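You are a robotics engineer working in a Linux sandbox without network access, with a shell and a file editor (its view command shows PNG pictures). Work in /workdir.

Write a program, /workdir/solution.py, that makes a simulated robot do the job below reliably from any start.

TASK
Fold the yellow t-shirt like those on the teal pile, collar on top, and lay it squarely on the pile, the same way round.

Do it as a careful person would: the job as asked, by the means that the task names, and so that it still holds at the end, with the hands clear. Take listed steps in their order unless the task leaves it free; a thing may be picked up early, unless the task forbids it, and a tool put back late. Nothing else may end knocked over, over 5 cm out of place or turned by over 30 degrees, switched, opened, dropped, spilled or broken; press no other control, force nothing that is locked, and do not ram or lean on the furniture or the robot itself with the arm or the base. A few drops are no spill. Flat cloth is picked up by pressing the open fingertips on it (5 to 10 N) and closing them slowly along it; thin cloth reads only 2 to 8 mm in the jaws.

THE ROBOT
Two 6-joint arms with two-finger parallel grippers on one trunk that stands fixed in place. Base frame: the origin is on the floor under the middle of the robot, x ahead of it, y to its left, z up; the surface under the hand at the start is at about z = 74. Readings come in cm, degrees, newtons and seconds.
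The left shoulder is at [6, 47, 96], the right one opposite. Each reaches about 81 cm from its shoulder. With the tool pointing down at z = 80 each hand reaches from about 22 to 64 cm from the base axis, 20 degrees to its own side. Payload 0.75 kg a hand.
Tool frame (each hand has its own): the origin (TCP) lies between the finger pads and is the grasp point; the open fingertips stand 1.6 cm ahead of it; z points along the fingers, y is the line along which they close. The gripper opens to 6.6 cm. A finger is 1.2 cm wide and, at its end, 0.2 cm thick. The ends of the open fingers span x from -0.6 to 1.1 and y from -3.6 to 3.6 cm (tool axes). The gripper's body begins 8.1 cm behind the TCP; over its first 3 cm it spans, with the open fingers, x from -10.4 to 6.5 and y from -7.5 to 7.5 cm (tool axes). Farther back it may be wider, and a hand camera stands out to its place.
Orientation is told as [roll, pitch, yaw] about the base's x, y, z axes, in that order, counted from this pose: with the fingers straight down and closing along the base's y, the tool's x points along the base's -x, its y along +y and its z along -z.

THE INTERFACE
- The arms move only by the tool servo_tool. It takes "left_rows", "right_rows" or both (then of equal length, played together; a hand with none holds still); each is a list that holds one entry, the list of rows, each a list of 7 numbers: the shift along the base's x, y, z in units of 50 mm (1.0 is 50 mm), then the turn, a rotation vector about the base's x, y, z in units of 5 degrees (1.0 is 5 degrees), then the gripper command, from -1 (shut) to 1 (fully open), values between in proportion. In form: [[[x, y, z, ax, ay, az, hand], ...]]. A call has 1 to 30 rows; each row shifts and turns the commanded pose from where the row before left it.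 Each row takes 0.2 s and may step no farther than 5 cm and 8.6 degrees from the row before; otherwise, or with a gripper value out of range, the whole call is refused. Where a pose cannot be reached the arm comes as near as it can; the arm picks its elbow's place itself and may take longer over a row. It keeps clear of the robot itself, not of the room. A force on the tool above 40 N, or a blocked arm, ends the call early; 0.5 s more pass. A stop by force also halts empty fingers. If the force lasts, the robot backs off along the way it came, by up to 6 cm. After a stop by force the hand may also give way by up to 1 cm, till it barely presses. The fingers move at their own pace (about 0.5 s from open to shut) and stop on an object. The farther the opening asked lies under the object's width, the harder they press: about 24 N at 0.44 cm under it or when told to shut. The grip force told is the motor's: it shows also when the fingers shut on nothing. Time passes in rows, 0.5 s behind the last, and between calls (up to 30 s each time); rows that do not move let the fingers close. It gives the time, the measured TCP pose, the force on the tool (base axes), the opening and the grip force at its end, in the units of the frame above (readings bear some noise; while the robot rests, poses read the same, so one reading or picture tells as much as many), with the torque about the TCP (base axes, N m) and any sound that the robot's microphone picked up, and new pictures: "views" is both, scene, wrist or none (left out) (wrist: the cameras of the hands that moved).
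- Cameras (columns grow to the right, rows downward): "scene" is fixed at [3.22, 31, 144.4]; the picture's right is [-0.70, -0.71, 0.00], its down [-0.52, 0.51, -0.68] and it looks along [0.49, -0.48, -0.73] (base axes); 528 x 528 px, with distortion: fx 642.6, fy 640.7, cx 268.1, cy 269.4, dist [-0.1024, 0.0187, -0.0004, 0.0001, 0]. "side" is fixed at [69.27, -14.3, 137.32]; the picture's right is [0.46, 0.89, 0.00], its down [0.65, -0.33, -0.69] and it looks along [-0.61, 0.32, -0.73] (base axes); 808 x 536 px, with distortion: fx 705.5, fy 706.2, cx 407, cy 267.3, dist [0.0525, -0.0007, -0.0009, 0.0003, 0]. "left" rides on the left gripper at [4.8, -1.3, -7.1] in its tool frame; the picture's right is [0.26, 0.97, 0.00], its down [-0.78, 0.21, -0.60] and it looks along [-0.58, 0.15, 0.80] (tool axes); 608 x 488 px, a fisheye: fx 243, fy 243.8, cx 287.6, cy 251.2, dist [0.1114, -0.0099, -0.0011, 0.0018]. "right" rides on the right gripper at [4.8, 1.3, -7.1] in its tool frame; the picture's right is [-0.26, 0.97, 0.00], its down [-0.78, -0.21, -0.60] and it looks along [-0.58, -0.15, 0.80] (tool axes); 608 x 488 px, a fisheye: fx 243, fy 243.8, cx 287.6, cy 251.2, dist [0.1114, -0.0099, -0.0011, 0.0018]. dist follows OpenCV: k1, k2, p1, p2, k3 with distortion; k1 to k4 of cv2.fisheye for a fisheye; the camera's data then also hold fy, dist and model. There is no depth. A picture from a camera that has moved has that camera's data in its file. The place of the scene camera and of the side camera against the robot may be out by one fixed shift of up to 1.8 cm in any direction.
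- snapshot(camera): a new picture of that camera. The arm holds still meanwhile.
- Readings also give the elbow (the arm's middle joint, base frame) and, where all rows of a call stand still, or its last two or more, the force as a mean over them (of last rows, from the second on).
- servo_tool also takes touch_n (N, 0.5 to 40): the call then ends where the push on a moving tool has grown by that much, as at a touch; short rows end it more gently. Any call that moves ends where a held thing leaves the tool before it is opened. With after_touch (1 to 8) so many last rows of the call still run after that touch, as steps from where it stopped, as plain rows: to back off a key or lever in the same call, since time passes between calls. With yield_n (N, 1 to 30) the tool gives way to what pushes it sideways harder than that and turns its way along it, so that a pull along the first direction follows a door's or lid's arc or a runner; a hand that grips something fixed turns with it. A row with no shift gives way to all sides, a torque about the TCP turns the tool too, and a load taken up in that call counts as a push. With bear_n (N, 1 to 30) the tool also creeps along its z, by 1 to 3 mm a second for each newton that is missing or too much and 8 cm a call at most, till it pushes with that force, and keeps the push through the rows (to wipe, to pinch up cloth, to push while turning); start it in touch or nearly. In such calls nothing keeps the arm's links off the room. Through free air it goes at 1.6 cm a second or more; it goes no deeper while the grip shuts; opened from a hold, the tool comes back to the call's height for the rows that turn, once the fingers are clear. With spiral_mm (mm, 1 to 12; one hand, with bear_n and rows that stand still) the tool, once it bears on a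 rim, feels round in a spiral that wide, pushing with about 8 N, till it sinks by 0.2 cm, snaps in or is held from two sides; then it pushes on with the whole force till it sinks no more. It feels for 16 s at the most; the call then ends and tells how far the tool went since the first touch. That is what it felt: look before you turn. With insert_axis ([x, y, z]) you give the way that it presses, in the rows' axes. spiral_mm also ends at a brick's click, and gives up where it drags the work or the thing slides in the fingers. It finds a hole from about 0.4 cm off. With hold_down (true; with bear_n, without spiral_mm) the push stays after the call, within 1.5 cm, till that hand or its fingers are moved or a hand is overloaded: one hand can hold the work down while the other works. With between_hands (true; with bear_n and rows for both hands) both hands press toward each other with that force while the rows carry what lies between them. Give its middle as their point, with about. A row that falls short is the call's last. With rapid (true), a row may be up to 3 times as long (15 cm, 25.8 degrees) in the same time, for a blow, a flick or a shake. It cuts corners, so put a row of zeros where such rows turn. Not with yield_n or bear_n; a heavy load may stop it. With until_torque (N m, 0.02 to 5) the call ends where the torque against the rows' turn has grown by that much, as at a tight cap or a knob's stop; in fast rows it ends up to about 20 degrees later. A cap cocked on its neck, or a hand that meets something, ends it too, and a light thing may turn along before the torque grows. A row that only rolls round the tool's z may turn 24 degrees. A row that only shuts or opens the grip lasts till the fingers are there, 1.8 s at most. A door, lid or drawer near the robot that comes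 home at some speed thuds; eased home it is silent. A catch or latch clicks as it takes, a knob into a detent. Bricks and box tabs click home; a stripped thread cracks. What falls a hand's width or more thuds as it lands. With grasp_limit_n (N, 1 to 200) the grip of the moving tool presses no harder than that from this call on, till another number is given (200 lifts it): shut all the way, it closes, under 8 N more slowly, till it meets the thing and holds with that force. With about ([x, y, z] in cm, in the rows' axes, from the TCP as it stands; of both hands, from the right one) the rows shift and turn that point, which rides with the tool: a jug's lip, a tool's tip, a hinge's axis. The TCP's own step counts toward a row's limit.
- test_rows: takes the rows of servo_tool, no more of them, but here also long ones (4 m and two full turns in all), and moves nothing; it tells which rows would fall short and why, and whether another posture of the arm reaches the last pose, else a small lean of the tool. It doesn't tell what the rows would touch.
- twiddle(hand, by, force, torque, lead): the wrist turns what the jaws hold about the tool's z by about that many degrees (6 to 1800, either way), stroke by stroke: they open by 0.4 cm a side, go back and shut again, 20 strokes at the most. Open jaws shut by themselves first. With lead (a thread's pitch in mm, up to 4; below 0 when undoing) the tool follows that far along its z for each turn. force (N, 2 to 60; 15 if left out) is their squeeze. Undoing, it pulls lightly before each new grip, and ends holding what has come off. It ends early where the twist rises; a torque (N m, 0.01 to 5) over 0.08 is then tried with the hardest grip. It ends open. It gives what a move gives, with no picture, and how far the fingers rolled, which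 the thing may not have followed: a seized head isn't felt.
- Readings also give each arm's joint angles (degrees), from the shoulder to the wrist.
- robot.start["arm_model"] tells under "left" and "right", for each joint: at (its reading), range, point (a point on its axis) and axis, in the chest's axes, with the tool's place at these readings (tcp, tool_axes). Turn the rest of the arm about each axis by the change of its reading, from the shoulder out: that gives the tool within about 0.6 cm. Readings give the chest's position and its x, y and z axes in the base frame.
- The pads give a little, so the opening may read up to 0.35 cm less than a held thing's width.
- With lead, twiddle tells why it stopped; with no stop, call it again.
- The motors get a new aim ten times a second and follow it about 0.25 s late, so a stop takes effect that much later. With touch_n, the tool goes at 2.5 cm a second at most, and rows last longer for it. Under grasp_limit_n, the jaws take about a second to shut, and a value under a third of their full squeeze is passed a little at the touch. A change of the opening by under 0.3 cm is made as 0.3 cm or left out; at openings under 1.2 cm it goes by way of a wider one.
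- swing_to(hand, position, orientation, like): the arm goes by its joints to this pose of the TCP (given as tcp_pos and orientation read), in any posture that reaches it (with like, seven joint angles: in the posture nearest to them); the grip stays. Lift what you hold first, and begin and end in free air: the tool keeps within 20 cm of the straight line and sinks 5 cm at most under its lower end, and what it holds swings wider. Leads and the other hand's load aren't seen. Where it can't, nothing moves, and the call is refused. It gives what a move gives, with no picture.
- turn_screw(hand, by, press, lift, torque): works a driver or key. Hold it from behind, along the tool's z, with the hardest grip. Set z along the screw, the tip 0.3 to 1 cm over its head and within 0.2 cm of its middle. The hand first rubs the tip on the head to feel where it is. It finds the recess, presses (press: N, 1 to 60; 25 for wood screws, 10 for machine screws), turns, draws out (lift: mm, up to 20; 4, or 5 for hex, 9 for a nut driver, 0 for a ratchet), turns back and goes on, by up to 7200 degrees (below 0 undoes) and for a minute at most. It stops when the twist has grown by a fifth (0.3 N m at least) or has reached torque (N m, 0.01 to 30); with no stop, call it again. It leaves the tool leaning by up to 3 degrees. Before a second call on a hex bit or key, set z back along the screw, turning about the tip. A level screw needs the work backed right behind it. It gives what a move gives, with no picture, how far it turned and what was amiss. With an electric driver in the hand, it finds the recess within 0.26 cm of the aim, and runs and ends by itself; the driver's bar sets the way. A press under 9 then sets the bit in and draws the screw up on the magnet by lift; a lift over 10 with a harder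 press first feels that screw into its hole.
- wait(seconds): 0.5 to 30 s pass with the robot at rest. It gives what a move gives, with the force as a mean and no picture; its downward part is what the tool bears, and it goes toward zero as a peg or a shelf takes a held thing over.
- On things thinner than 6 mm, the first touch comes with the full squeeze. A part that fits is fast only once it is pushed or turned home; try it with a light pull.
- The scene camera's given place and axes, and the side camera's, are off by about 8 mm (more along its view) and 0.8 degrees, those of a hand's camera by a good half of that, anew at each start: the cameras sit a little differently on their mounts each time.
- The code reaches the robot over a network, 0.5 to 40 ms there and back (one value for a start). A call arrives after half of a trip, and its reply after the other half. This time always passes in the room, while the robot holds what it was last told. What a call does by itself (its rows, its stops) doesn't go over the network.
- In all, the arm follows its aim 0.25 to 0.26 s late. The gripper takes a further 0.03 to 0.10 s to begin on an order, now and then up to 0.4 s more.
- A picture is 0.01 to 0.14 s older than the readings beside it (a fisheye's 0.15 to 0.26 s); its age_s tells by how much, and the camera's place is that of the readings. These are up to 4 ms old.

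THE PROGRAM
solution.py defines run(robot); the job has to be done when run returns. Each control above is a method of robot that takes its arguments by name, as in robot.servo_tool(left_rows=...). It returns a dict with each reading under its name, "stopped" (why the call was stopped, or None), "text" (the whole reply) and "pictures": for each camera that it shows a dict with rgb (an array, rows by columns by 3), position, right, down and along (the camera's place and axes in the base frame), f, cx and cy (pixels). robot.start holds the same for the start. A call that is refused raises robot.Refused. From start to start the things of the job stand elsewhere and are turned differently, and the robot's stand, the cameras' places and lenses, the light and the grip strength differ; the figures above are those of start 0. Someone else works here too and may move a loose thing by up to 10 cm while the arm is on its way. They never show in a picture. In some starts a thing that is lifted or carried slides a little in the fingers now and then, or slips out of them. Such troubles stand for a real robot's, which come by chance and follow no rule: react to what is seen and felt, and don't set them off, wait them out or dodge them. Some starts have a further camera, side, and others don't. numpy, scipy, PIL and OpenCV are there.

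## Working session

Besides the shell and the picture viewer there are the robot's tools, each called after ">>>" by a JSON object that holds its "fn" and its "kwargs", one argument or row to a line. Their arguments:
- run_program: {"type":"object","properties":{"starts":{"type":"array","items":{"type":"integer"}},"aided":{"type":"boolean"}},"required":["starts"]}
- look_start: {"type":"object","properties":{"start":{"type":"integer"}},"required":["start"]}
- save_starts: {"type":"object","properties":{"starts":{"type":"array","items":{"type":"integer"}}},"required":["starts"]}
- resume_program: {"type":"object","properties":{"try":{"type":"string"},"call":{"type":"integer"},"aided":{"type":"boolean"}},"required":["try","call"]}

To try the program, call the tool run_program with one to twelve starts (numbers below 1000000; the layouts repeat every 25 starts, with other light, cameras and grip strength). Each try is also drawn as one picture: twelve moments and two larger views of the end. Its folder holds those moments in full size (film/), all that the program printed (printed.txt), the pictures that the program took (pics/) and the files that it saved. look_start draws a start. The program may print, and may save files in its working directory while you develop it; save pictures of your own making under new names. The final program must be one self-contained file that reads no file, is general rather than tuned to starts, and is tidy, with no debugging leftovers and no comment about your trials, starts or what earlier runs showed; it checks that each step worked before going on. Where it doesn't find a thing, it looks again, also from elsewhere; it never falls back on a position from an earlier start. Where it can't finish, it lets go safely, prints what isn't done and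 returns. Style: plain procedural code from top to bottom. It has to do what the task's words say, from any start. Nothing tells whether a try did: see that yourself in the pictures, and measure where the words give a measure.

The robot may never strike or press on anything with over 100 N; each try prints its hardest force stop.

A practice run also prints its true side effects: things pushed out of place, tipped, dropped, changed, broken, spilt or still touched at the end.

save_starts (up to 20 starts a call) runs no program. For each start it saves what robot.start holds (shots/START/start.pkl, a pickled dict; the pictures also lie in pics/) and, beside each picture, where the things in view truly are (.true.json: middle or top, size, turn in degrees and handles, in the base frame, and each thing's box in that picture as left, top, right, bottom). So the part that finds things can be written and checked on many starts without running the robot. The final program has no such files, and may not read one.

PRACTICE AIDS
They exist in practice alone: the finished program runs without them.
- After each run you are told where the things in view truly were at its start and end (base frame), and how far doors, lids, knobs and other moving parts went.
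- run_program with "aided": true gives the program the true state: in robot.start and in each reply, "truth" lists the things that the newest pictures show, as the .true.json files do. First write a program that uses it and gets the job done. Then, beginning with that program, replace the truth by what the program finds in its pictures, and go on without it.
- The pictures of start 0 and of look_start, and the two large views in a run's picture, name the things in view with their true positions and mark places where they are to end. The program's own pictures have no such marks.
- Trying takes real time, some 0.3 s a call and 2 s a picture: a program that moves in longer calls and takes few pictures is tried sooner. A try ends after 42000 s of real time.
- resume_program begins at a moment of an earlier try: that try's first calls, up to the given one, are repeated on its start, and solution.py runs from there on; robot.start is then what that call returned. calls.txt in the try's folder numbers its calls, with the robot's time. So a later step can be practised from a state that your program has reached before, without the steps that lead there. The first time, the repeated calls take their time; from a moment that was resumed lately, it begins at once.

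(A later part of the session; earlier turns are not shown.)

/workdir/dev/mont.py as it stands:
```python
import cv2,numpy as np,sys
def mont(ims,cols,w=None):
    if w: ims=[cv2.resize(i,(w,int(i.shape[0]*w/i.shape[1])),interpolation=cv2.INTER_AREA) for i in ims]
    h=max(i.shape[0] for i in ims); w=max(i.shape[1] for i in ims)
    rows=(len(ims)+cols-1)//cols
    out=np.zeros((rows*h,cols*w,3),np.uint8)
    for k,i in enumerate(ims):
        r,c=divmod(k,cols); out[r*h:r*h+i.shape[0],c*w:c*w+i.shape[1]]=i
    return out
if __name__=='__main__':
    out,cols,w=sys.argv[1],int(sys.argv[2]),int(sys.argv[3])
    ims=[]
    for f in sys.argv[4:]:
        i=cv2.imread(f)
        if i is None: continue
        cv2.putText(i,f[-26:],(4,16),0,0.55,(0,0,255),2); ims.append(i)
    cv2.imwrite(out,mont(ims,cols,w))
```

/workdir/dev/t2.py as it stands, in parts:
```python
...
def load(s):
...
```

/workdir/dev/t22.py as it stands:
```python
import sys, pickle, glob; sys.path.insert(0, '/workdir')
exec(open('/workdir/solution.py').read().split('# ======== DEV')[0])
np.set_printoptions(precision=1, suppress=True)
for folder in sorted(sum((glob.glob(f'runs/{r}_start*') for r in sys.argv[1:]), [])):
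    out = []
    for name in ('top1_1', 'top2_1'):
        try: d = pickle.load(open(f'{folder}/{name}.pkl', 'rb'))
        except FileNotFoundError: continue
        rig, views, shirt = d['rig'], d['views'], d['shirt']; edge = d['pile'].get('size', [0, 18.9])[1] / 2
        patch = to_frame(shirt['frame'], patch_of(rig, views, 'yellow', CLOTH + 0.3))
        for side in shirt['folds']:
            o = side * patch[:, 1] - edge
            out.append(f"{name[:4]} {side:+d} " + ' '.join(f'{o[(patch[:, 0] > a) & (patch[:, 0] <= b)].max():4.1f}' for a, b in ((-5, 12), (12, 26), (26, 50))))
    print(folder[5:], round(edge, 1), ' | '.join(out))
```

View /tmp/rep1.png

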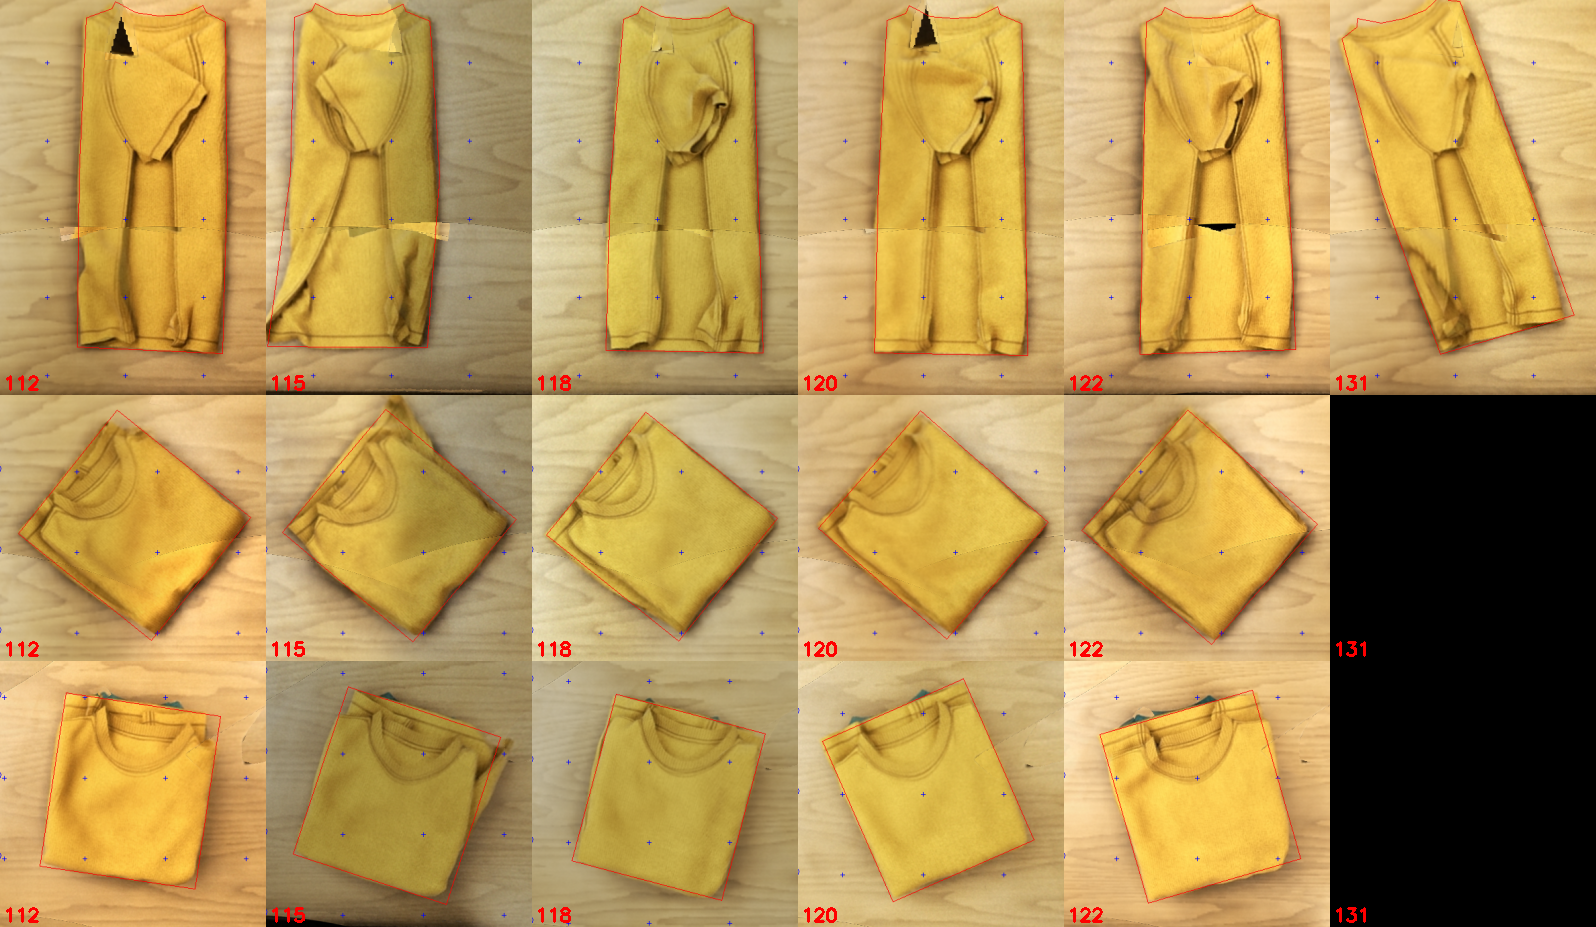

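View /tmp/rep.png

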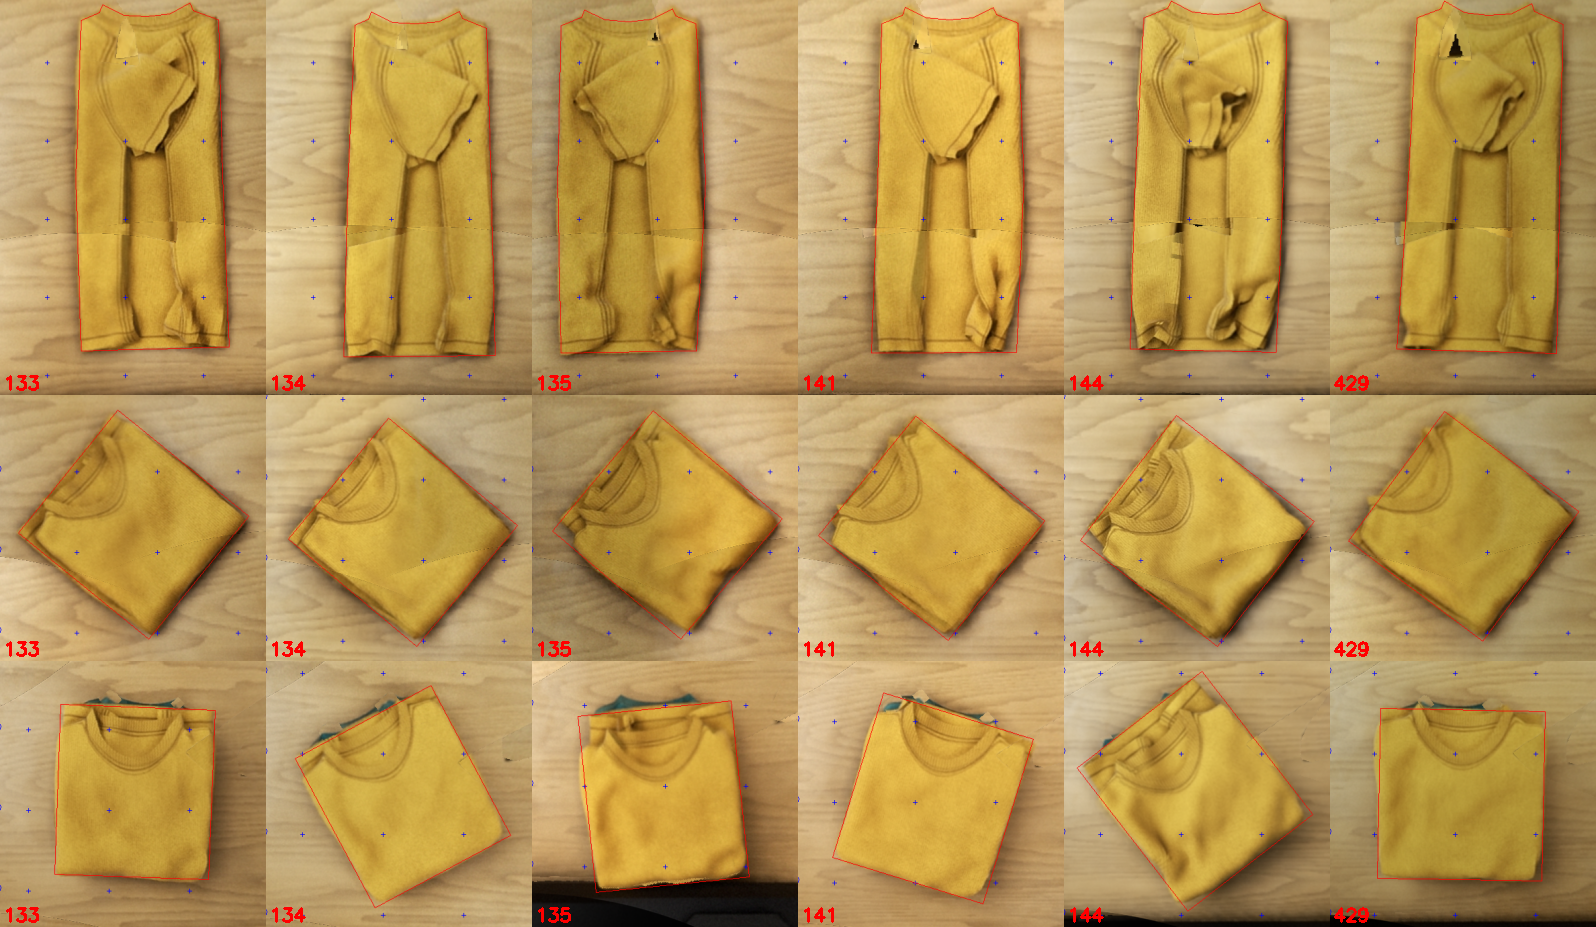

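```bash
cd /workdir && grep -vE "SAVED|^  teal|truth" runs/036_start131/log.txt | awk '/FIT top1_1/{p=1} p' | sed -E 's/ real=[0-9]+//; s/ +/ /g' | cut -c1-150 | head -120
```

```text
FIT top1_1 [24.46 4.84 3.01] {-1: array([9.64, 8.71, 8.65])}
SLIDE [24.46 4.84 3.01] [23.5 -4.3 0. ]
#67 t=75.2 l [36. 23. 95. 0. 0. 0. 6.6] d=[ 0.1 -0.2 0.6] F=[4.3, -4.2, -0.1] o=6.6 g=0.0 
#67 t=75.2 r [ 36. -23. 95. 0. 0. 0. 6.6] d=[-0. 0.2 0.3] F=[5.3, 3.2, 1.4] o=6.57 g=0.1 
#68 t=78.2 l [ 32.7 -0.2 87. -85. 12.5 0. 0. ] d=[-0.1 0.3 -0.5] F=[-2.8, 6.3, -1.1] o=0.0 g=23.2 
#68 t=78.2 r [63.7 1.4 87. 25. 47. 0. 0. ] d=[-0.4 -0.2 -1. ] F=[-8.2, -7.9, 1.3] o=0.0 g=22.9 
#69 t=79.5 l [ 32.6 -0. 76.2 -85. 12.5 0. 0. ] d=[-0.4 0.1 -0.2] F=[0.8, -0.1, 1.9] o=0.0 g=22.7 
#69 t=79.5 r [63.5 1.2 76.2 25. 47. 0. 0. ] d=[0.8 0.6 5.4] F=[-7.2, -7.1, 3.0] o=0.0 g=23.0 
#70 t=80.5 l [ 32.6 -0. 74.4 -85. 12.5 0. 0. ] d=[ 0.3 -0.2 0.5] F=[-4.6, 6.0, 5.5] o=0.0 g=22.7 
#70 t=80.5 r [63.5 1.2 74.4 25. 47. 0. 0. ] d=[1.2 1. 7.8] F=[-5.2, -6.3, 2.6] o=0.0 g=23.9 
#71 t=82.1 l [ 32.6 -0. 74.4 -85. 12.5 0. 0. ] d=[ 0.3 -0.3 0.5] F=[-3.4, 7.0, 7.2] o=0.0 g=23.1 bear
#71 t=82.1 r [63.5 1.2 74.4 25. 47. 0. 0. ] d=[1.1 1.2 6.7] F=[-3.5, -3.3, 2.1] o=0.0 g=23.3 bear
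#72 t=85.0 l [ 32.6 -0. 74.4 -85. 12.5 0. 0. ] d=[ -0.1 -10.1 0.5] F=[-3.4, 11.2, 5.4] o=0.0 g=23.1 bear
#72 t=85.0 r [63.5 1.2 74.4 25. 47. 0. 0. ] d=[ -2.4 -10.8 0.3] F=[6.5, 4.4, -1.1] o=0.0 g=23.5 bear
#73 t=87.0 l [ 32.5 -10.1 87. -85. 12.5 0. 0. ] d=[-0.6 0.3 -1.6] F=[1.3, -1.5, -2.8] o=0.0 g=23.3 
#73 t=87.0 r [61.1 -9.6 87. 25. 47. 0. 0. ] d=[ 0.6 -0.6 0.9] F=[0.0, -0.7, -4.0] o=0.0 g=23.3 
#74 t=89.9 l [36. 23. 95. 0. 0. 0. 6.6] d=[ 0.1 -0.3 1.5] F=[4.3, -3.4, 0.2] o=6.58 g=0.0 
#74 t=89.9 r [ 36. -23. 95. 0. 0. 0. 6.6] d=[0.2 0.3 1.3] F=[5.4, 3.6, 1.2] o=6.6 g=0.1 
#75 t=91.2 l [30. 15. 97. 0. -3. 0. 6.6] d=[ 0.1 0.1 -0.1] F=[-3.1, 4.4, -1.8] o=6.58 g=0.1 
#75 t=91.2 r [ 30. -15. 97. 0. -3. 0. 6.6] d=[ 0. -0.1 -0. ] F=[-4.0, -5.5, -2.1] o=6.6 g=0.0 
#78 t=93.3 l [ 50. 12. 97. -10. 8. 0. 6.6] d=[ 0. 0.1 -0.5] F=[-8.2, 6.6, -3.4] o=6.58 g=0.1 
#78 t=93.3 r [ 50. -12. 97. 10. 8. 0. 6.6] d=[-0.1 0. -0.3] F=[-8.7, -7.0, -3.8] o=6.6 g=0.1 
fit miss 1.1 length 45.4
FIT top1_2 [22.93 -6.86 17.25] {-1: array([9.72, 8.9 , 8.23])}
SLIDE [22.93 -6.86 17.25] [27.43 -5.46 17.25]
#81 t=95.3 l [36. 23. 95. 0. 0. 0. 6.6] d=[ 0. -0.3 0.5] F=[3.9, -4.5, 1.8] o=6.58 g=0.2 
#81 t=95.3 r [ 36. -23. 95. 0. 0. 0. 6.6] d=[0.3 0.2 0.4] F=[4.8, 5.1, 0.9] o=6.6 g=0.1 
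#82 t=97.7 l [ 53.3 18.3 87. -40. 2. 0. 0. ] d=[-0.3 0.2 -0.5] F=[-7.4, 4.1, -1.0] o=0.0 g=24.9 
#82 t=97.7 r [61.8 -0.5 87. 40. 47. 0. 0. ] d=[-0.7 -0.4 -0.8] F=[-7.5, -6.2, 0.2] o=0.0 g=23.0 
#83 t=98.8 l [ 53.1 18.4 76.2 -40. 2. 0. 0. ] d=[-0.1 0.2 0. ] F=[1.1, -1.5, 0.7] o=0.0 g=24.4 
#83 t=98.8 r [61.6 -0.7 76.2 40. 47. 0. 0. ] d=[0.1 0.1 0.2] F=[-5.7, -4.2, 2.8] o=0.0 g=22.6 
#84 t=99.9 l [ 53.1 18.4 74.4 -40. 2. 0. 0. ] d=[0.1 0. 0. ] F=[-6.4, 4.0, 2.3] o=0.0 g=24.8 
#84 t=99.9 r [61.6 -0.7 74.4 40. 47. 0. 0. ] d=[0.4 0.3 1.1] F=[-10.5, -7.2, 6.3] o=0.0 g=22.6 
#85 t=101.4 l [ 53.1 18.4 74.4 -40. 2. 0. 0. ] d=[ 0.4 -0.3 0. ] F=[-5.4, 4.1, 7.4] o=0.0 g=24.4 bear
#85 t=101.4 r [61.6 -0.7 74.4 40. 47. 0. 0. ] d=[0.5 0.2 1. ] F=[-3.1, -3.0, 4.3] o=0.0 g=22.8 bear
#86 t=102.4 l [ 53.1 18.4 74.4 -40. 2. 0. 0. ] d=[ 2.1 -0.1 0. ] F=[-8.9, 2.8, 5.8] o=0.0 g=23.7 bear
#86 t=102.4 r [61.6 -0.7 74.4 40. 47. 0. 0. ] d=[1.7 0.7 1. ] F=[-11.0, -6.4, 7.4] o=0.0 g=22.3 bear
 TEXT 86 2 None right hand out of reach, approached as far as the arm can: row 2 (row 2: joint 2 at its end (1 is at the shoulder); short by 0.5 cm an
#87 t=104.0 l [ 55.2 18.3 87. -40. 2. 0. 0. ] d=[-0.2 0.5 -1. ] F=[-1.8, 0.8, -3.2] o=0.0 g=24.1 
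#87 t=104.0 r [63.3 0. 87. 40. 47. 0. 0. ] d=[-0.2 -0.7 -2.9] F=[4.0, 2.9, -3.5] o=0.0 g=23.2 
#88 t=106.5 l [36. 23. 95. 0. 0. 0. 6.6] d=[ 0.3 -0. 1. ] F=[5.2, -3.1, 0.5] o=6.6 g=0.0 
#88 t=106.5 r [ 36. -23. 95. 0. 0. 0. 6.6] d=[0.5 0.6 2.5] F=[5.7, 3.9, 0.6] o=6.6 g=0.1 
#89 t=107.8 l [30. 15. 97. 0. -3. 0. 6.6] d=[-0. -0.1 -0.1] F=[-3.5, 4.6, -2.2] o=6.6 g=0.0 
#89 t=107.8 r [ 30. -15. 97. 0. -3. 0. 6.6] d=[-0. 0. 0.1] F=[-4.6, -5.2, -2.9] o=6.6 g=0.0 
#92 t=110.0 l [ 50. 12. 97. -10. 8. 0. 6.6] d=[-0. 0.1 -0.4] F=[-8.1, 5.3, -2.6] o=6.6 g=0.2 
#92 t=110.0 r [ 50. -12. 97. 10. 8. 0. 6.6] d=[-0.1 -0.1 -0.6] F=[-7.9, -6.5, -2.9] o=6.6 g=0.0 
fit miss 0.9 length 45.2
FIT top1_3 [24.58 -6.43 16.87] {-1: array([10.19, 8.84, 8.1 ])}
SLIDE [24.58 -6.43 16.87] [27.41 -5.57 16.87]
#95 t=112.2 l [36. 23. 95. 0. 0. 0. 6.6] d=[-0. -0.1 0.5] F=[4.2, -4.5, 1.3] o=6.6 g=0.1 
#95 t=112.2 r [ 36. -23. 95. 0. 0. 0. 6.6] d=[0. 0.1 0.5] F=[5.2, 3.7, 0.2] o=6.6 g=0.1 
#96 t=114.8 l [ 55.2 18.5 87. -40. 2.5 0. 0. ] d=[-0.3 0.1 -0.6] F=[-8.4, 4.4, -1.8] o=0.0 g=23.2 
#96 t=114.8 r [63.5 -0.4 87. 40. 47. 0. 0. ] d=[-0.2 -0.2 -1. ] F=[-9.3, -5.7, 1.4] o=0.0 g=23.0 
#97 t=116.1 l [ 54.9 18.6 76.2 -40. 2.5 0. 0. ] d=[ 0.1 0.2 -0.1] F=[2.2, -2.0, 0.8] o=0.0 g=23.2 
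#97 t=116.1 r [63.3 -0.5 76.2 40. 47. 0. 0. ] d=[-0.1 -0.1 0. ] F=[2.2, 1.5, 2.1] o=0.0 g=23.2 
#98 t=117.1 l [ 54.9 18.6 74.4 -40. 2.5 0. 0. ] d=[0.1 0.1 0. ] F=[1.9, -1.6, 2.8] o=0.0 g=23.6 
#98 t=117.1 r [63.3 -0.5 74.4 40. 47. 0. 0. ] d=[0.6 0.2 1.8] F=[-7.5, -4.1, 2.8] o=0.0 g=23.6 
#99 t=118.6 l [ 54.9 18.6 74.4 -40. 2.5 0. 0. ] d=[ 0.2 0.1 -0. ] F=[-0.3, 0.1, 7.1] o=0.0 g=23.2 bear
#99 t=118.6 r [63.3 -0.5 74.4 40. 47. 0. 0. ] d=[0.6 0.5 1.1] F=[-8.2, -4.3, 6.3] o=0.0 g=23.8 bear
#100 t=119.3 l [ 54.9 18.6 74.4 -40. 2.5 0. 0. ] d=[ 0.6 -0. -0.1] F=[-8.8, 3.8, 9.5] o=0.0 g=23.9 bear
#100 t=119.3 r [63.3 -0.5 74.4 40. 47. 0. 0. ] d=[0.9 0.7 1.1] F=[-10.2, -4.3, 6.7] o=0.0 g=23.9 bear
 TEXT 100 1 None right hand out of reach, approached as far as the arm can: row 1 (row 1: joint 2 at its end (1 is at the shoulder); short by 0.2 cm a
#101 t=120.9 l [ 55.6 18.6 87. -40. 2.5 0. 0. ] d=[ 0.3 0.2 -0.9] F=[-0.8, 0.1, -2.4] o=0.0 g=23.4 
#101 t=120.9 r [64.2 0.2 87. 40. 47. 0. 0. ] d=[ 0.2 -0.2 -1.9] F=[1.1, 1.1, -2.6] o=0.0 g=23.8 
#102 t=123.6 l [36. 23. 95. 0. 0. 0. 6.6] d=[ 0.3 -0.1 1.1] F=[4.2, -3.0, 1.0] o=6.6 g=0.0 
#102 t=123.6 r [ 36. -23. 95. 0. 0. 0. 6.6] d=[0.3 0.3 1.9] F=[4.8, 3.0, 0.6] o=6.6 g=0.1 
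#103 t=124.9 l [30. 15. 97. 0. -3. 0. 6.6] d=[ 0. -0.1 -0.1] F=[-3.0, 4.5, -1.1] o=6.6 g=0.1 
#103 t=124.9 r [ 30. -15. 97. 0. -3. 0. 6.6] d=[-0.2 -0.1 0.2] F=[-3.5, -5.7, -2.9] o=6.6 g=0.0 
#106 t=127.0 l [ 50. 12. 97. -10. 8. 0. 6.6] d=[-0. 0.1 -0.4] F=[-7.5, 7.0, -2.5] o=6.6 g=0.0 
#106 t=127.0 r [ 50. -12. 97. 10. 8. 0. 6.6] d=[ 0.1 -0. -0.6] F=[-9.1, -6.4, -3.5] o=6.6 g=0.1 
fit miss 0.9 length 45.3
FIT top1_4 [24.82 -6.32 16.69] {-1: array([9.92, 9.02, 7.89])}
SLIDE [24.82 -6.32 16.69] [27.37 -5.55 16.69]
#109 t=129.1 l [36. 23. 95. 0. 0. 0. 6.6] d=[ 0.1 -0. 0.6] F=[4.2, -3.1, 0.8] o=6.6 g=0.1 
#109 t=129.1 r [ 36. -23. 95. 0. 0. 0. 6.6] d=[0.1 0.3 0.4] F=[5.5, 3.6, 1.3] o=6.6 g=0.0 
#110 t=132.0 l [ 55.5 18.5 87. -40. 3. 0. 0. ] d=[-0.5 0.2 -0.6] F=[-10.0, 5.1, -0.9] o=0.0 g=22.6 
#110 t=132.0 r [63.8 -0.4 87. 40. 47. 0. 0. ] d=[-0.4 -0.3 -0.9] F=[-10.6, -5.3, 0.4] o=0.0 g=26.2 
#111 t=133.3 l [ 55.3 18.7 76.2 -40. 3. 0. 0. ] d=[-0.1 0.1 -0. ] F=[1.2, -1.3, 0.7] o=0.0 g=22.4 
#111 t=133.3 r [63.6 -0.5 76.2 40. 47. 0. 0. ] d=[-0.1 -0.1 0.1] F=[2.2, 1.5, 2.1] o=0.0 g=25.6 
#112 t=134.4 l [ 55.3 18.7 74.4 -40. 3. 0. 0. ] d=[0. 0. 0.1] F=[-3.6, 1.6, 2.1] o=0.0 g=22.2 
#112 t=134.4 r [63.6 -0.5 74.4 40. 47. 0. 0. ] d=[0.5 0.5 2.3] F=[-5.9, -2.8, 3.3] o=0.0 g=25.4 
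#113 t=135.9 l [ 55.3 18.7 74.4 -40. 3. 0. 0. ] d=[-0. 0. -0.] F=[-8.9, 3.6, 5.9] o=0.0 g=22.8 bear
#113 t=135.9 r [63.6 -0.5 74.4 40. 47. 0. 0. ] d=[0.6 0.4 1.2] F=[-8.4, -3.3, 5.2] o=0.0 g=25.9 bear
#114 t=136.7 l [ 55.3 18.7 74.4 -40. 3. 0. 0. ] d=[ 0.8 -0.1 -0. ] F=[-8.5, 4.6, 6.3] o=0.0 g=22.4 bear
#114 t=136.7 r [63.6 -0.5 74.4 40. 47. 0. 0. ] d=[0.9 0.7 1.2] F=[-8.9, -4.2, 4.5] o=0.0 g=25.8 bear
 TEXT 114 1 None right hand out of reach, approached as far as the arm can: row 1 (row 1: joint 2 at its end (1 is at the shoulder); short by 0.2 cm a
#115 t=138.3 l [ 56.1 18.6 87. -40. 3. 0. 0. ] d=[ 0.2 0.2 -0.4] F=[-3.3, 1.8, -2.0] o=0.0 g=22.7 
#115 t=138.3 r [64.4 0.1 87. 40. 47. 0. 0. ] d=[ 0.3 -0.3 -1.6] F=[2.9, 2.6, -3.3] o=0.0 g=25.4 
#116 t=141.0 l [36. 23. 95. 0. 0. 0. 6.6] d=[ 0.2 -0.1 0.7] F=[4.7, -3.2, -0.1] o=6.58 g=0.0 
#116 t=141.0 r [ 36. -23. 95. 0. 0. 0. 6.6] d=[0.3 0.4 2. ] F=[5.3, 4.1, 1.4] o=6.58 g=0.1 
#117 t=142.3 l [30. 15. 97. 0. -3. 0. 6.6] d=[ 0. -0. -0.1] F=[-2.5, 4.2, -2.0] o=6.58 g=0.1 
#117 t=142.3 r [ 30. -15. 97. 0. -3. 0. 6.6] d=[-0.2 -0. 0. ] F=[-4.5, -5.7, -2.3] o=6.58 g=0.0 
#120 t=144.3 l [ 50. 12. 97. -10. 8. 0. 6.6] d=[-0.2 0.2 -0.4] F=[-7.5, 6.3, -3.1] o=6.58 g=0.1 
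#120 t=144.3 r [ 50. -12. 97. 10. 8. 0. 6.6] d=[-0. -0.2 -0.4] F=[-8.0, -6.5, -2.6] o=6.58 g=0.1 
fit miss 1.1 length 45.3
FIT top1_5 [25.14 -5.9 15.74] {-1: array([10.2 , 8.84, 7.8 ])}
#123 t=146.4 l [36. 23. 95. 0. 0. 0. 6.6] d=[ 0.1 -0.3 0.5] F=[3.3, -3.2, 0.7] o=6.58 g=0.0 
#123 t=146.4 r [ 36. -23. 95. 0. 0. 0. 6.6] d=[0.2 0.3 0.3] F=[6.1, 4.1, 1.5] o=6.58 g=0.2 
#124 t=149.1 l [47.4 23.9 89. 48.2 20. 0. 6.6] d=[-0.1 0.3 -0.2] F=[-4.5, 4.1, -0.7] o=6.58 g=0.1 
#124 t=149.1 r [ 24.2 10.5 89. -45. -25. 0. 6.6] d=[-0.2 -0.2 -0.5] F=[-5.8, -10.2, -1.2] o=6.58 g=0.2 
LIES yellow True 229 [0.08 0.1 0.16]
 edge l 138 -0.1
 edge r 106 -0.1
#127 t=151.1 l [48.1 25.2 76.2 48.2 20. 0. 3.6] d=[-0.4 0.1 -0.1] F=[1.2, -1.3, 1.3] o=3.58 g=0.1 
#127 t=151.1 r [ 24.1 10. 76.2 -45. -25. 0. 5.9] d=[-0.1 -0.2 -0. ] F=[1.3, 3.7, 1.5] o=5.88 g=0.0 
#128 t=152.1 l [48.1 25.2 74.4 48.2 20. 0. 3.6] d=[ 0.3 -0.1 0.3] F=[-5.3, 2.6, 4.6] o=3.58 g=0.1 
#128 t=152.1 r [ 24.1 10. 74.4 -45. -25. 0. 5.9] d=[0. 0.2 0.4] F=[-4.9, -9.2, 5.1] o=5.89 g=0.2 
#129 t=153.6 l [48.1 25.2 74.4 48.2 20. 0. 3.6] d=[ 0.6 -0.2 0.2] F=[-6.0, 4.1, 8.6] o=3.55 g=0.2 bear
#129 t=153.6 r [ 24.1 10. 74.4 -45. -25. 0. 5.9] d=[0.2 0.5 0.5] F=[-4.2, -9.2, 10.1] o=5.89 g=0.9 bear
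#130 t=155.5 l [48.1 25.2 74.4 48.2 20. 0. 3.6] d=[ 2.2 -1.3 0.2] F=[-5.8, 4.6, 8.9] o=0.29 g=32.9 bear
#130 t=155.5 r [ 24.1 10. 74.4 -45. -25. 0. 5.9] d=[-0.5 -0.8 0.4] F=[5.5, 11.4, 8.9] o=0.24 g=33.4 bear
#131 t=156.4 l [49.8 24. 77.5 48.2 20. 0. 0. ] d=[-0.6 0.1 -1. ] F=[4.0, -3.7, -2.9] o=0.29 g=32.9 
#131 t=156.4 r [ 23.5 9.2 77.5 -45. -25. 0. 0. ] d=[-0.2 -1.3 -1.4] F=[2.4, 1.5, -3.0] o=0.24 g=32.8 
HELD {'left': (0.29, [49.8, 23.9]), 'right': (0.24, [23.5, 8.7])}
#132 t=159.6 l [ 55.1 3.3 81. -16.8 8. 0. 0. ] d=[-0.1 0. -0.1] F=[-2.3, 1.3, 0.9] o=0.26 g=33.5 
#132 t=159.6 r [ 25.6 1.4 77.7 0. -12. 30. 0. ] d=[-0.1 0. 0.4] F=[4.3, 4.5, -1.8] o=0.23 g=32.5 
#133 t=160.9 l [ 55.5 1.9 76.5 -16.8 8. 0. 0. ] d=[-0. 0. -0.1] F=[-7.1, 7.6, 1.7] o=0.26 g=32.8 
#133 t=160.9 r [ 25.7 0.8 75.7 0. -12. 30. 0. ] d=[-0.1 0.1 0.5] F=[1.3, 1.0, 2.2] o=0.23 g=33.0 
#134 t=163.0 l [ 56.4 -1.2 87. -16.8 8. 0. 2.6] d=[ 0. -0.1 -0.8] F=[2.3, -2.2, -2.8] o=2.61 g=0.1 
#134 t=163.0 r [ 26. -0.1 87. 0. -12. 30. 2.6] d=[ 0.1 0. -0.4] F=[-0.9, -0.4, -3.7] o=2.59 g=0.0 
```

```bash
cd /workdir && ls runs/036_start131/top*.png runs/036_start115/top*.png; python3 dev/mont.py /tmp/m.png 4 420 runs/036_start131/top[12]*.png runs/036_start115/top[12]*.png
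```

```text
runs/036_start115/top0_1.png
runs/036_start115/top0_2.png
runs/036_start115/top0_3.png
runs/036_start115/top1_1.png
runs/036_start115/top1_2.png
runs/036_start115/top2_1.png
runs/036_start131/top0_1.png
runs/036_start131/top0_2.png
runs/036_start131/top1_1.png
runs/036_start131/top1_2.png
runs/036_start131/top1_3.png
runs/036_start131/top1_4.png
runs/036_start131/top1_5.png
runs/036_start131/top2_1.png
```

View /tmp/m.png

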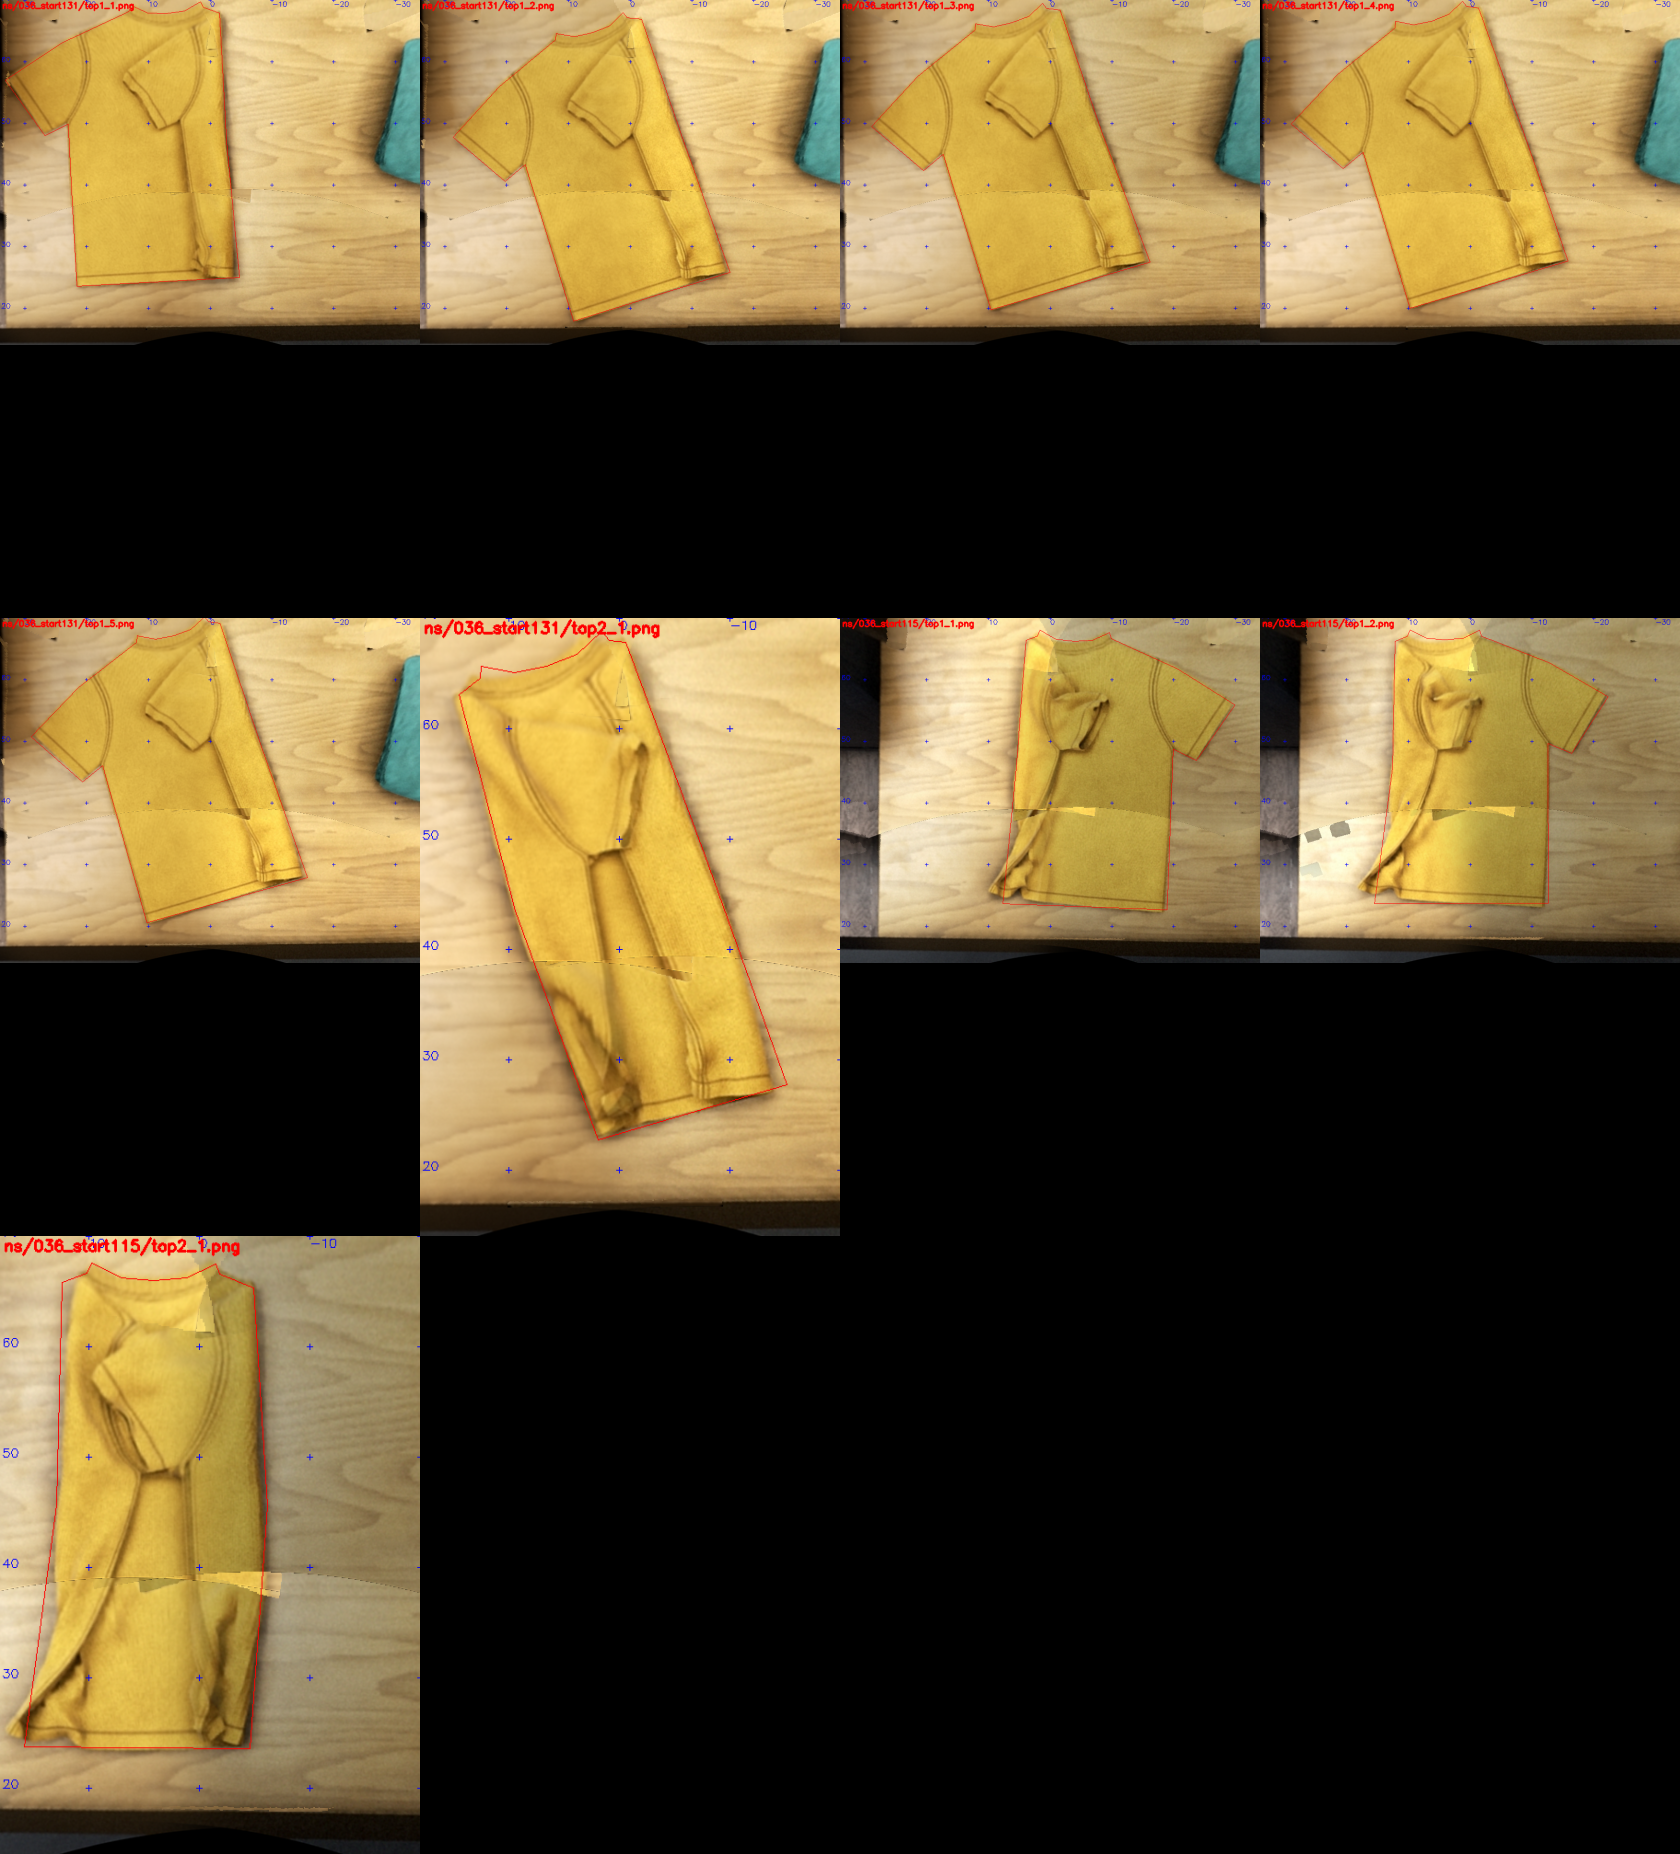

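```bash
cd /workdir && python3 dev/t22.py 036; grep -vE "SAVED|^  teal|truth" runs/036_start115/log.txt | awk '/FIT top0_3/{p=1} /FIT top1_1/{print; exit} p' | sed -E 's/ real=[0-9]+//; s/ +/ /g' | cut -c1-150 | grep -v "6.6\] d" ; python3 - <<'EOF'
import pickle, numpy as np, glob
np.set_printoptions(precision=1, suppress=True, linewidth=200)
for f in sorted(glob.glob('/workdir/runs/036_start*/top0_1.pkl')+glob.glob('/workdir/runs/030_start*/top0_1.pkl')):
    d = pickle.load(open(f, 'rb')); print(f[-14:-11], [round(d['rig'][h]['flaws'][7] + 1.4 * d['rig'][h]['flaws'][12], 1).item() for h in ('left', 'right')], end='; ')
EOF
```

```text
036_start112 9.4 top1 -1 -0.3 -0.5 -1.4 | top2 -1  0.3  0.2 -0.4 | top2 +1 -0.7  0.1 -0.0
036_start115 9.5 top1 +1  2.3 -0.9 -1.2 | top2 +1  3.1 -0.8 -1.7 | top2 -1  0.4  0.9 -0.2
036_start118 9.5 top1 -1  0.2  0.6 -0.5 | top2 -1  0.7  0.6 -0.2 | top2 +1 -0.5  0.1 -0.7
036_start120 9.5 top1 -1 -0.3 -0.2 -0.7 | top2 -1  0.3  0.2 -0.5 | top2 +1 -0.3 -0.1 -0.8
036_start122 9.4 top1 -1 -0.4 -0.2 -1.2 | top2 -1  0.2  0.2 -0.2 | top2 +1  0.3 -0.1 -0.9
036_start131 9.4 top1 -1 -0.5 -0.2 -0.7 | top2 -1 -0.1 -0.1 -1.0 | top2 +1 -1.3 -0.4 -0.5
036_start133 9.3 top1 -1 -0.4 -0.8 -1.3 | top2 -1  0.1 -0.1 -0.1 | top2 +1  0.1  0.1 -0.3
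036_start134 9.4 top1 -1  0.6 -0.1 -1.0 | top2 -1  0.3 -0.1 -0.5 | top2 +1 -0.0 -0.1 -1.2
036_start135 9.3 top1 +1 -0.2 -0.3 -0.8 | top2 +1  0.1 -0.1 -0.7 | top2 -1 -0.6 -0.0 -0.7
036_start141 9.5 top1 -1 -1.8 -0.2 -0.8 | top2 -1 -0.9 -0.3 -0.8 | top2 +1  0.0 -0.0 -0.6
036_start144 9.5 top1 -1 -1.6 -1.1 -1.4 | top2 -1 -0.6 -0.2 -0.2 | top2 +1  0.2  0.3  0.1
036_start429 9.5 top1 -1 -0.1 -0.0 -0.3 | top2 -1  0.4  0.3  0.2 | top2 +1  0.5  0.3 -0.2
FIT top0_3 [23.67 -4.84 0.7 ] {}
LIES yellow True 248 [0.18 0.21 0.27]
 edge l 123 -0.3
 edge r 91 0.3
#66 t=72.6 l [54. 18.9 76.2 33. 20. 0. 3.6] d=[-0.3 0.2 -0. ] F=[1.2, -0.6, 1.4] o=3.62 g=0.1 
#66 t=72.6 r [ 25.8 11. 76.2 -45. -28.5 0. 4.2] d=[-0.3 -0.2 -0.3] F=[0.7, 1.3, 1.8] o=4.2 g=0.2 
#67 t=73.5 l [54. 18.9 74.4 33. 20. 0. 3.6] d=[ 0.3 -0.1 0.3] F=[-4.0, 3.2, 2.2] o=3.61 g=0.1 
#67 t=73.5 r [ 25.8 11. 74.4 -45. -28.5 0. 4.2] d=[0.2 0.2 0.3] F=[-2.4, -4.3, 1.7] o=4.2 g=0.0 
#68 t=75.1 l [54. 18.9 74.4 33. 20. 0. 3.6] d=[ 0.6 -0.3 0.3] F=[-6.6, 3.7, 7.1] o=3.59 g=0.1 bear
#68 t=75.1 r [ 25.8 11. 74.4 -45. -28.5 0. 4.2] d=[0.4 0.6 0.1] F=[-2.5, -6.3, 9.3] o=4.22 g=0.9 bear
#69 t=77.0 l [54. 18.9 74.4 33. 20. 0. 3.6] d=[ 1.9 -1.6 0.2] F=[-6.2, 4.9, 8.0] o=0.24 g=33.0 bear
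#69 t=77.0 r [ 25.8 11. 74.4 -45. -28.5 0. 4.2] d=[ 0. -0.3 0.1] F=[3.2, 9.9, 8.1] o=0.0 g=25.1 bear
#70 t=77.9 l [55.4 17.3 77.5 33. 20. 0. 0. ] d=[-0.8 0.2 -1.4] F=[6.0, -4.9, -2.3] o=0.24 g=33.0 
#70 t=77.9 r [ 25.9 10.7 77.5 -45. -28.5 0. 0. ] d=[ 0. -1.2 -1.6] F=[-1.3, -2.6, -2.6] o=0.0 g=25.3 
HELD {'left': (0.24, [55.4, 17.2]), 'right': (0.0, [25.9, 10.0])}
 edge r 91 -3.0
#73 t=81.3 r [ 26. 7.8 76.2 -45. -25. 0. 4.6] d=[-0.2 -0.2 0.6] F=[0.3, 1.4, 1.3] o=4.6 g=0.1 
#74 t=82.3 r [ 26. 7.8 74.4 -45. -25. 0. 4.6] d=[0. 0.2 0.2] F=[-3.4, -6.2, 3.9] o=4.6 g=0.3 
#75 t=83.8 r [ 26. 7.8 74.4 -45. -25. 0. 4.6] d=[0.2 0.4 0.1] F=[-3.0, -8.6, 8.3] o=4.52 g=0.9 bear
#76 t=85.7 r [ 26. 7.8 74.4 -45. -25. 0. 4.6] d=[-0.1 -0.4 0.1] F=[2.9, 10.2, 9.0] o=0.32 g=33.0 bear
#77 t=86.6 r [ 25.9 7.4 77.5 -45. -25. 0. 0. ] d=[-0.1 -1.2 -1.3] F=[-1.6, -0.8, -2.5] o=0.31 g=33.1 
HELD {'right': (0.31, [25.9, 6.6])}
#78 t=89.8 l [ 55.1 -3.2 80.2 -31.6 8. 0. 0. ] d=[ 0.2 -0.2 0.2] F=[-6.9, 6.9, 0.4] o=0.23 g=33.3 
#78 t=89.8 r [ 25.9 5.6 76. 0. -12. 30. 0. ] d=[-0. -0. 0.3] F=[4.0, 6.5, -2.2] o=0.31 g=33.2 
#79 t=91.1 l [ 55.1 -4.7 75.8 -31.6 8. 0. 0. ] d=[-0.1 0.2 -0.2] F=[-6.4, 6.7, 3.1] o=0.23 g=33.1 
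#79 t=91.1 r [ 25.9 5.5 75.7 0. -12. 30. 0. ] d=[0.2 0.1 0.5] F=[0.1, -0.6, 1.2] o=0.31 g=33.6 
#80 t=93.5 l [ 55.2 -7.9 87. -31.6 8. 0. 2.6] d=[ 0. -0.3 -0.7] F=[5.6, -6.6, -2.4] o=2.64 g=0.0 
#80 t=93.5 r [ 26. 4.5 87. 0. -12. 30. 2.6] d=[-0.1 0.1 -0.4] F=[-0.4, -0.8, -2.9] o=2.6 g=0.0 
fit miss 1.4 length 44.6
FIT top1_1 [23.31 -2.24 -2.21] {1: array([9.89, 8.58, 7.8 ])}
129 [-0.4, -0.7]; 154 [-0.7, -0.5]; 179 [-0.4, -0.6]; 204 [-0.5, -0.9]; 229 [-0.1, -0.8]; 254 [-0.0, -0.9]; 279 [-0.5, -0.3]; 304 [-1.0, 0.5]; 329 [-0.4, -0.3]; 354 [-0.2, -0.7]; 379 [-0.8, -0.3]; 404 [-0.7, -0.4]; 112 [0.0, -0.7]; 115 [-0.3, -0.7]; 118 [-0.1, -0.6]; 120 [0.2, -0.4]; 122 [-0.1, -0.4]; 131 [-0.3, -0.3]; 133 [-0.3, -0.6]; 134 [0.2, -1.0]; 135 [-0.1, -1.1]; 141 [-0.4, 0.0]; 144 [-0.7, -0.3]; 429 [-0.4, -0.8]; 
```

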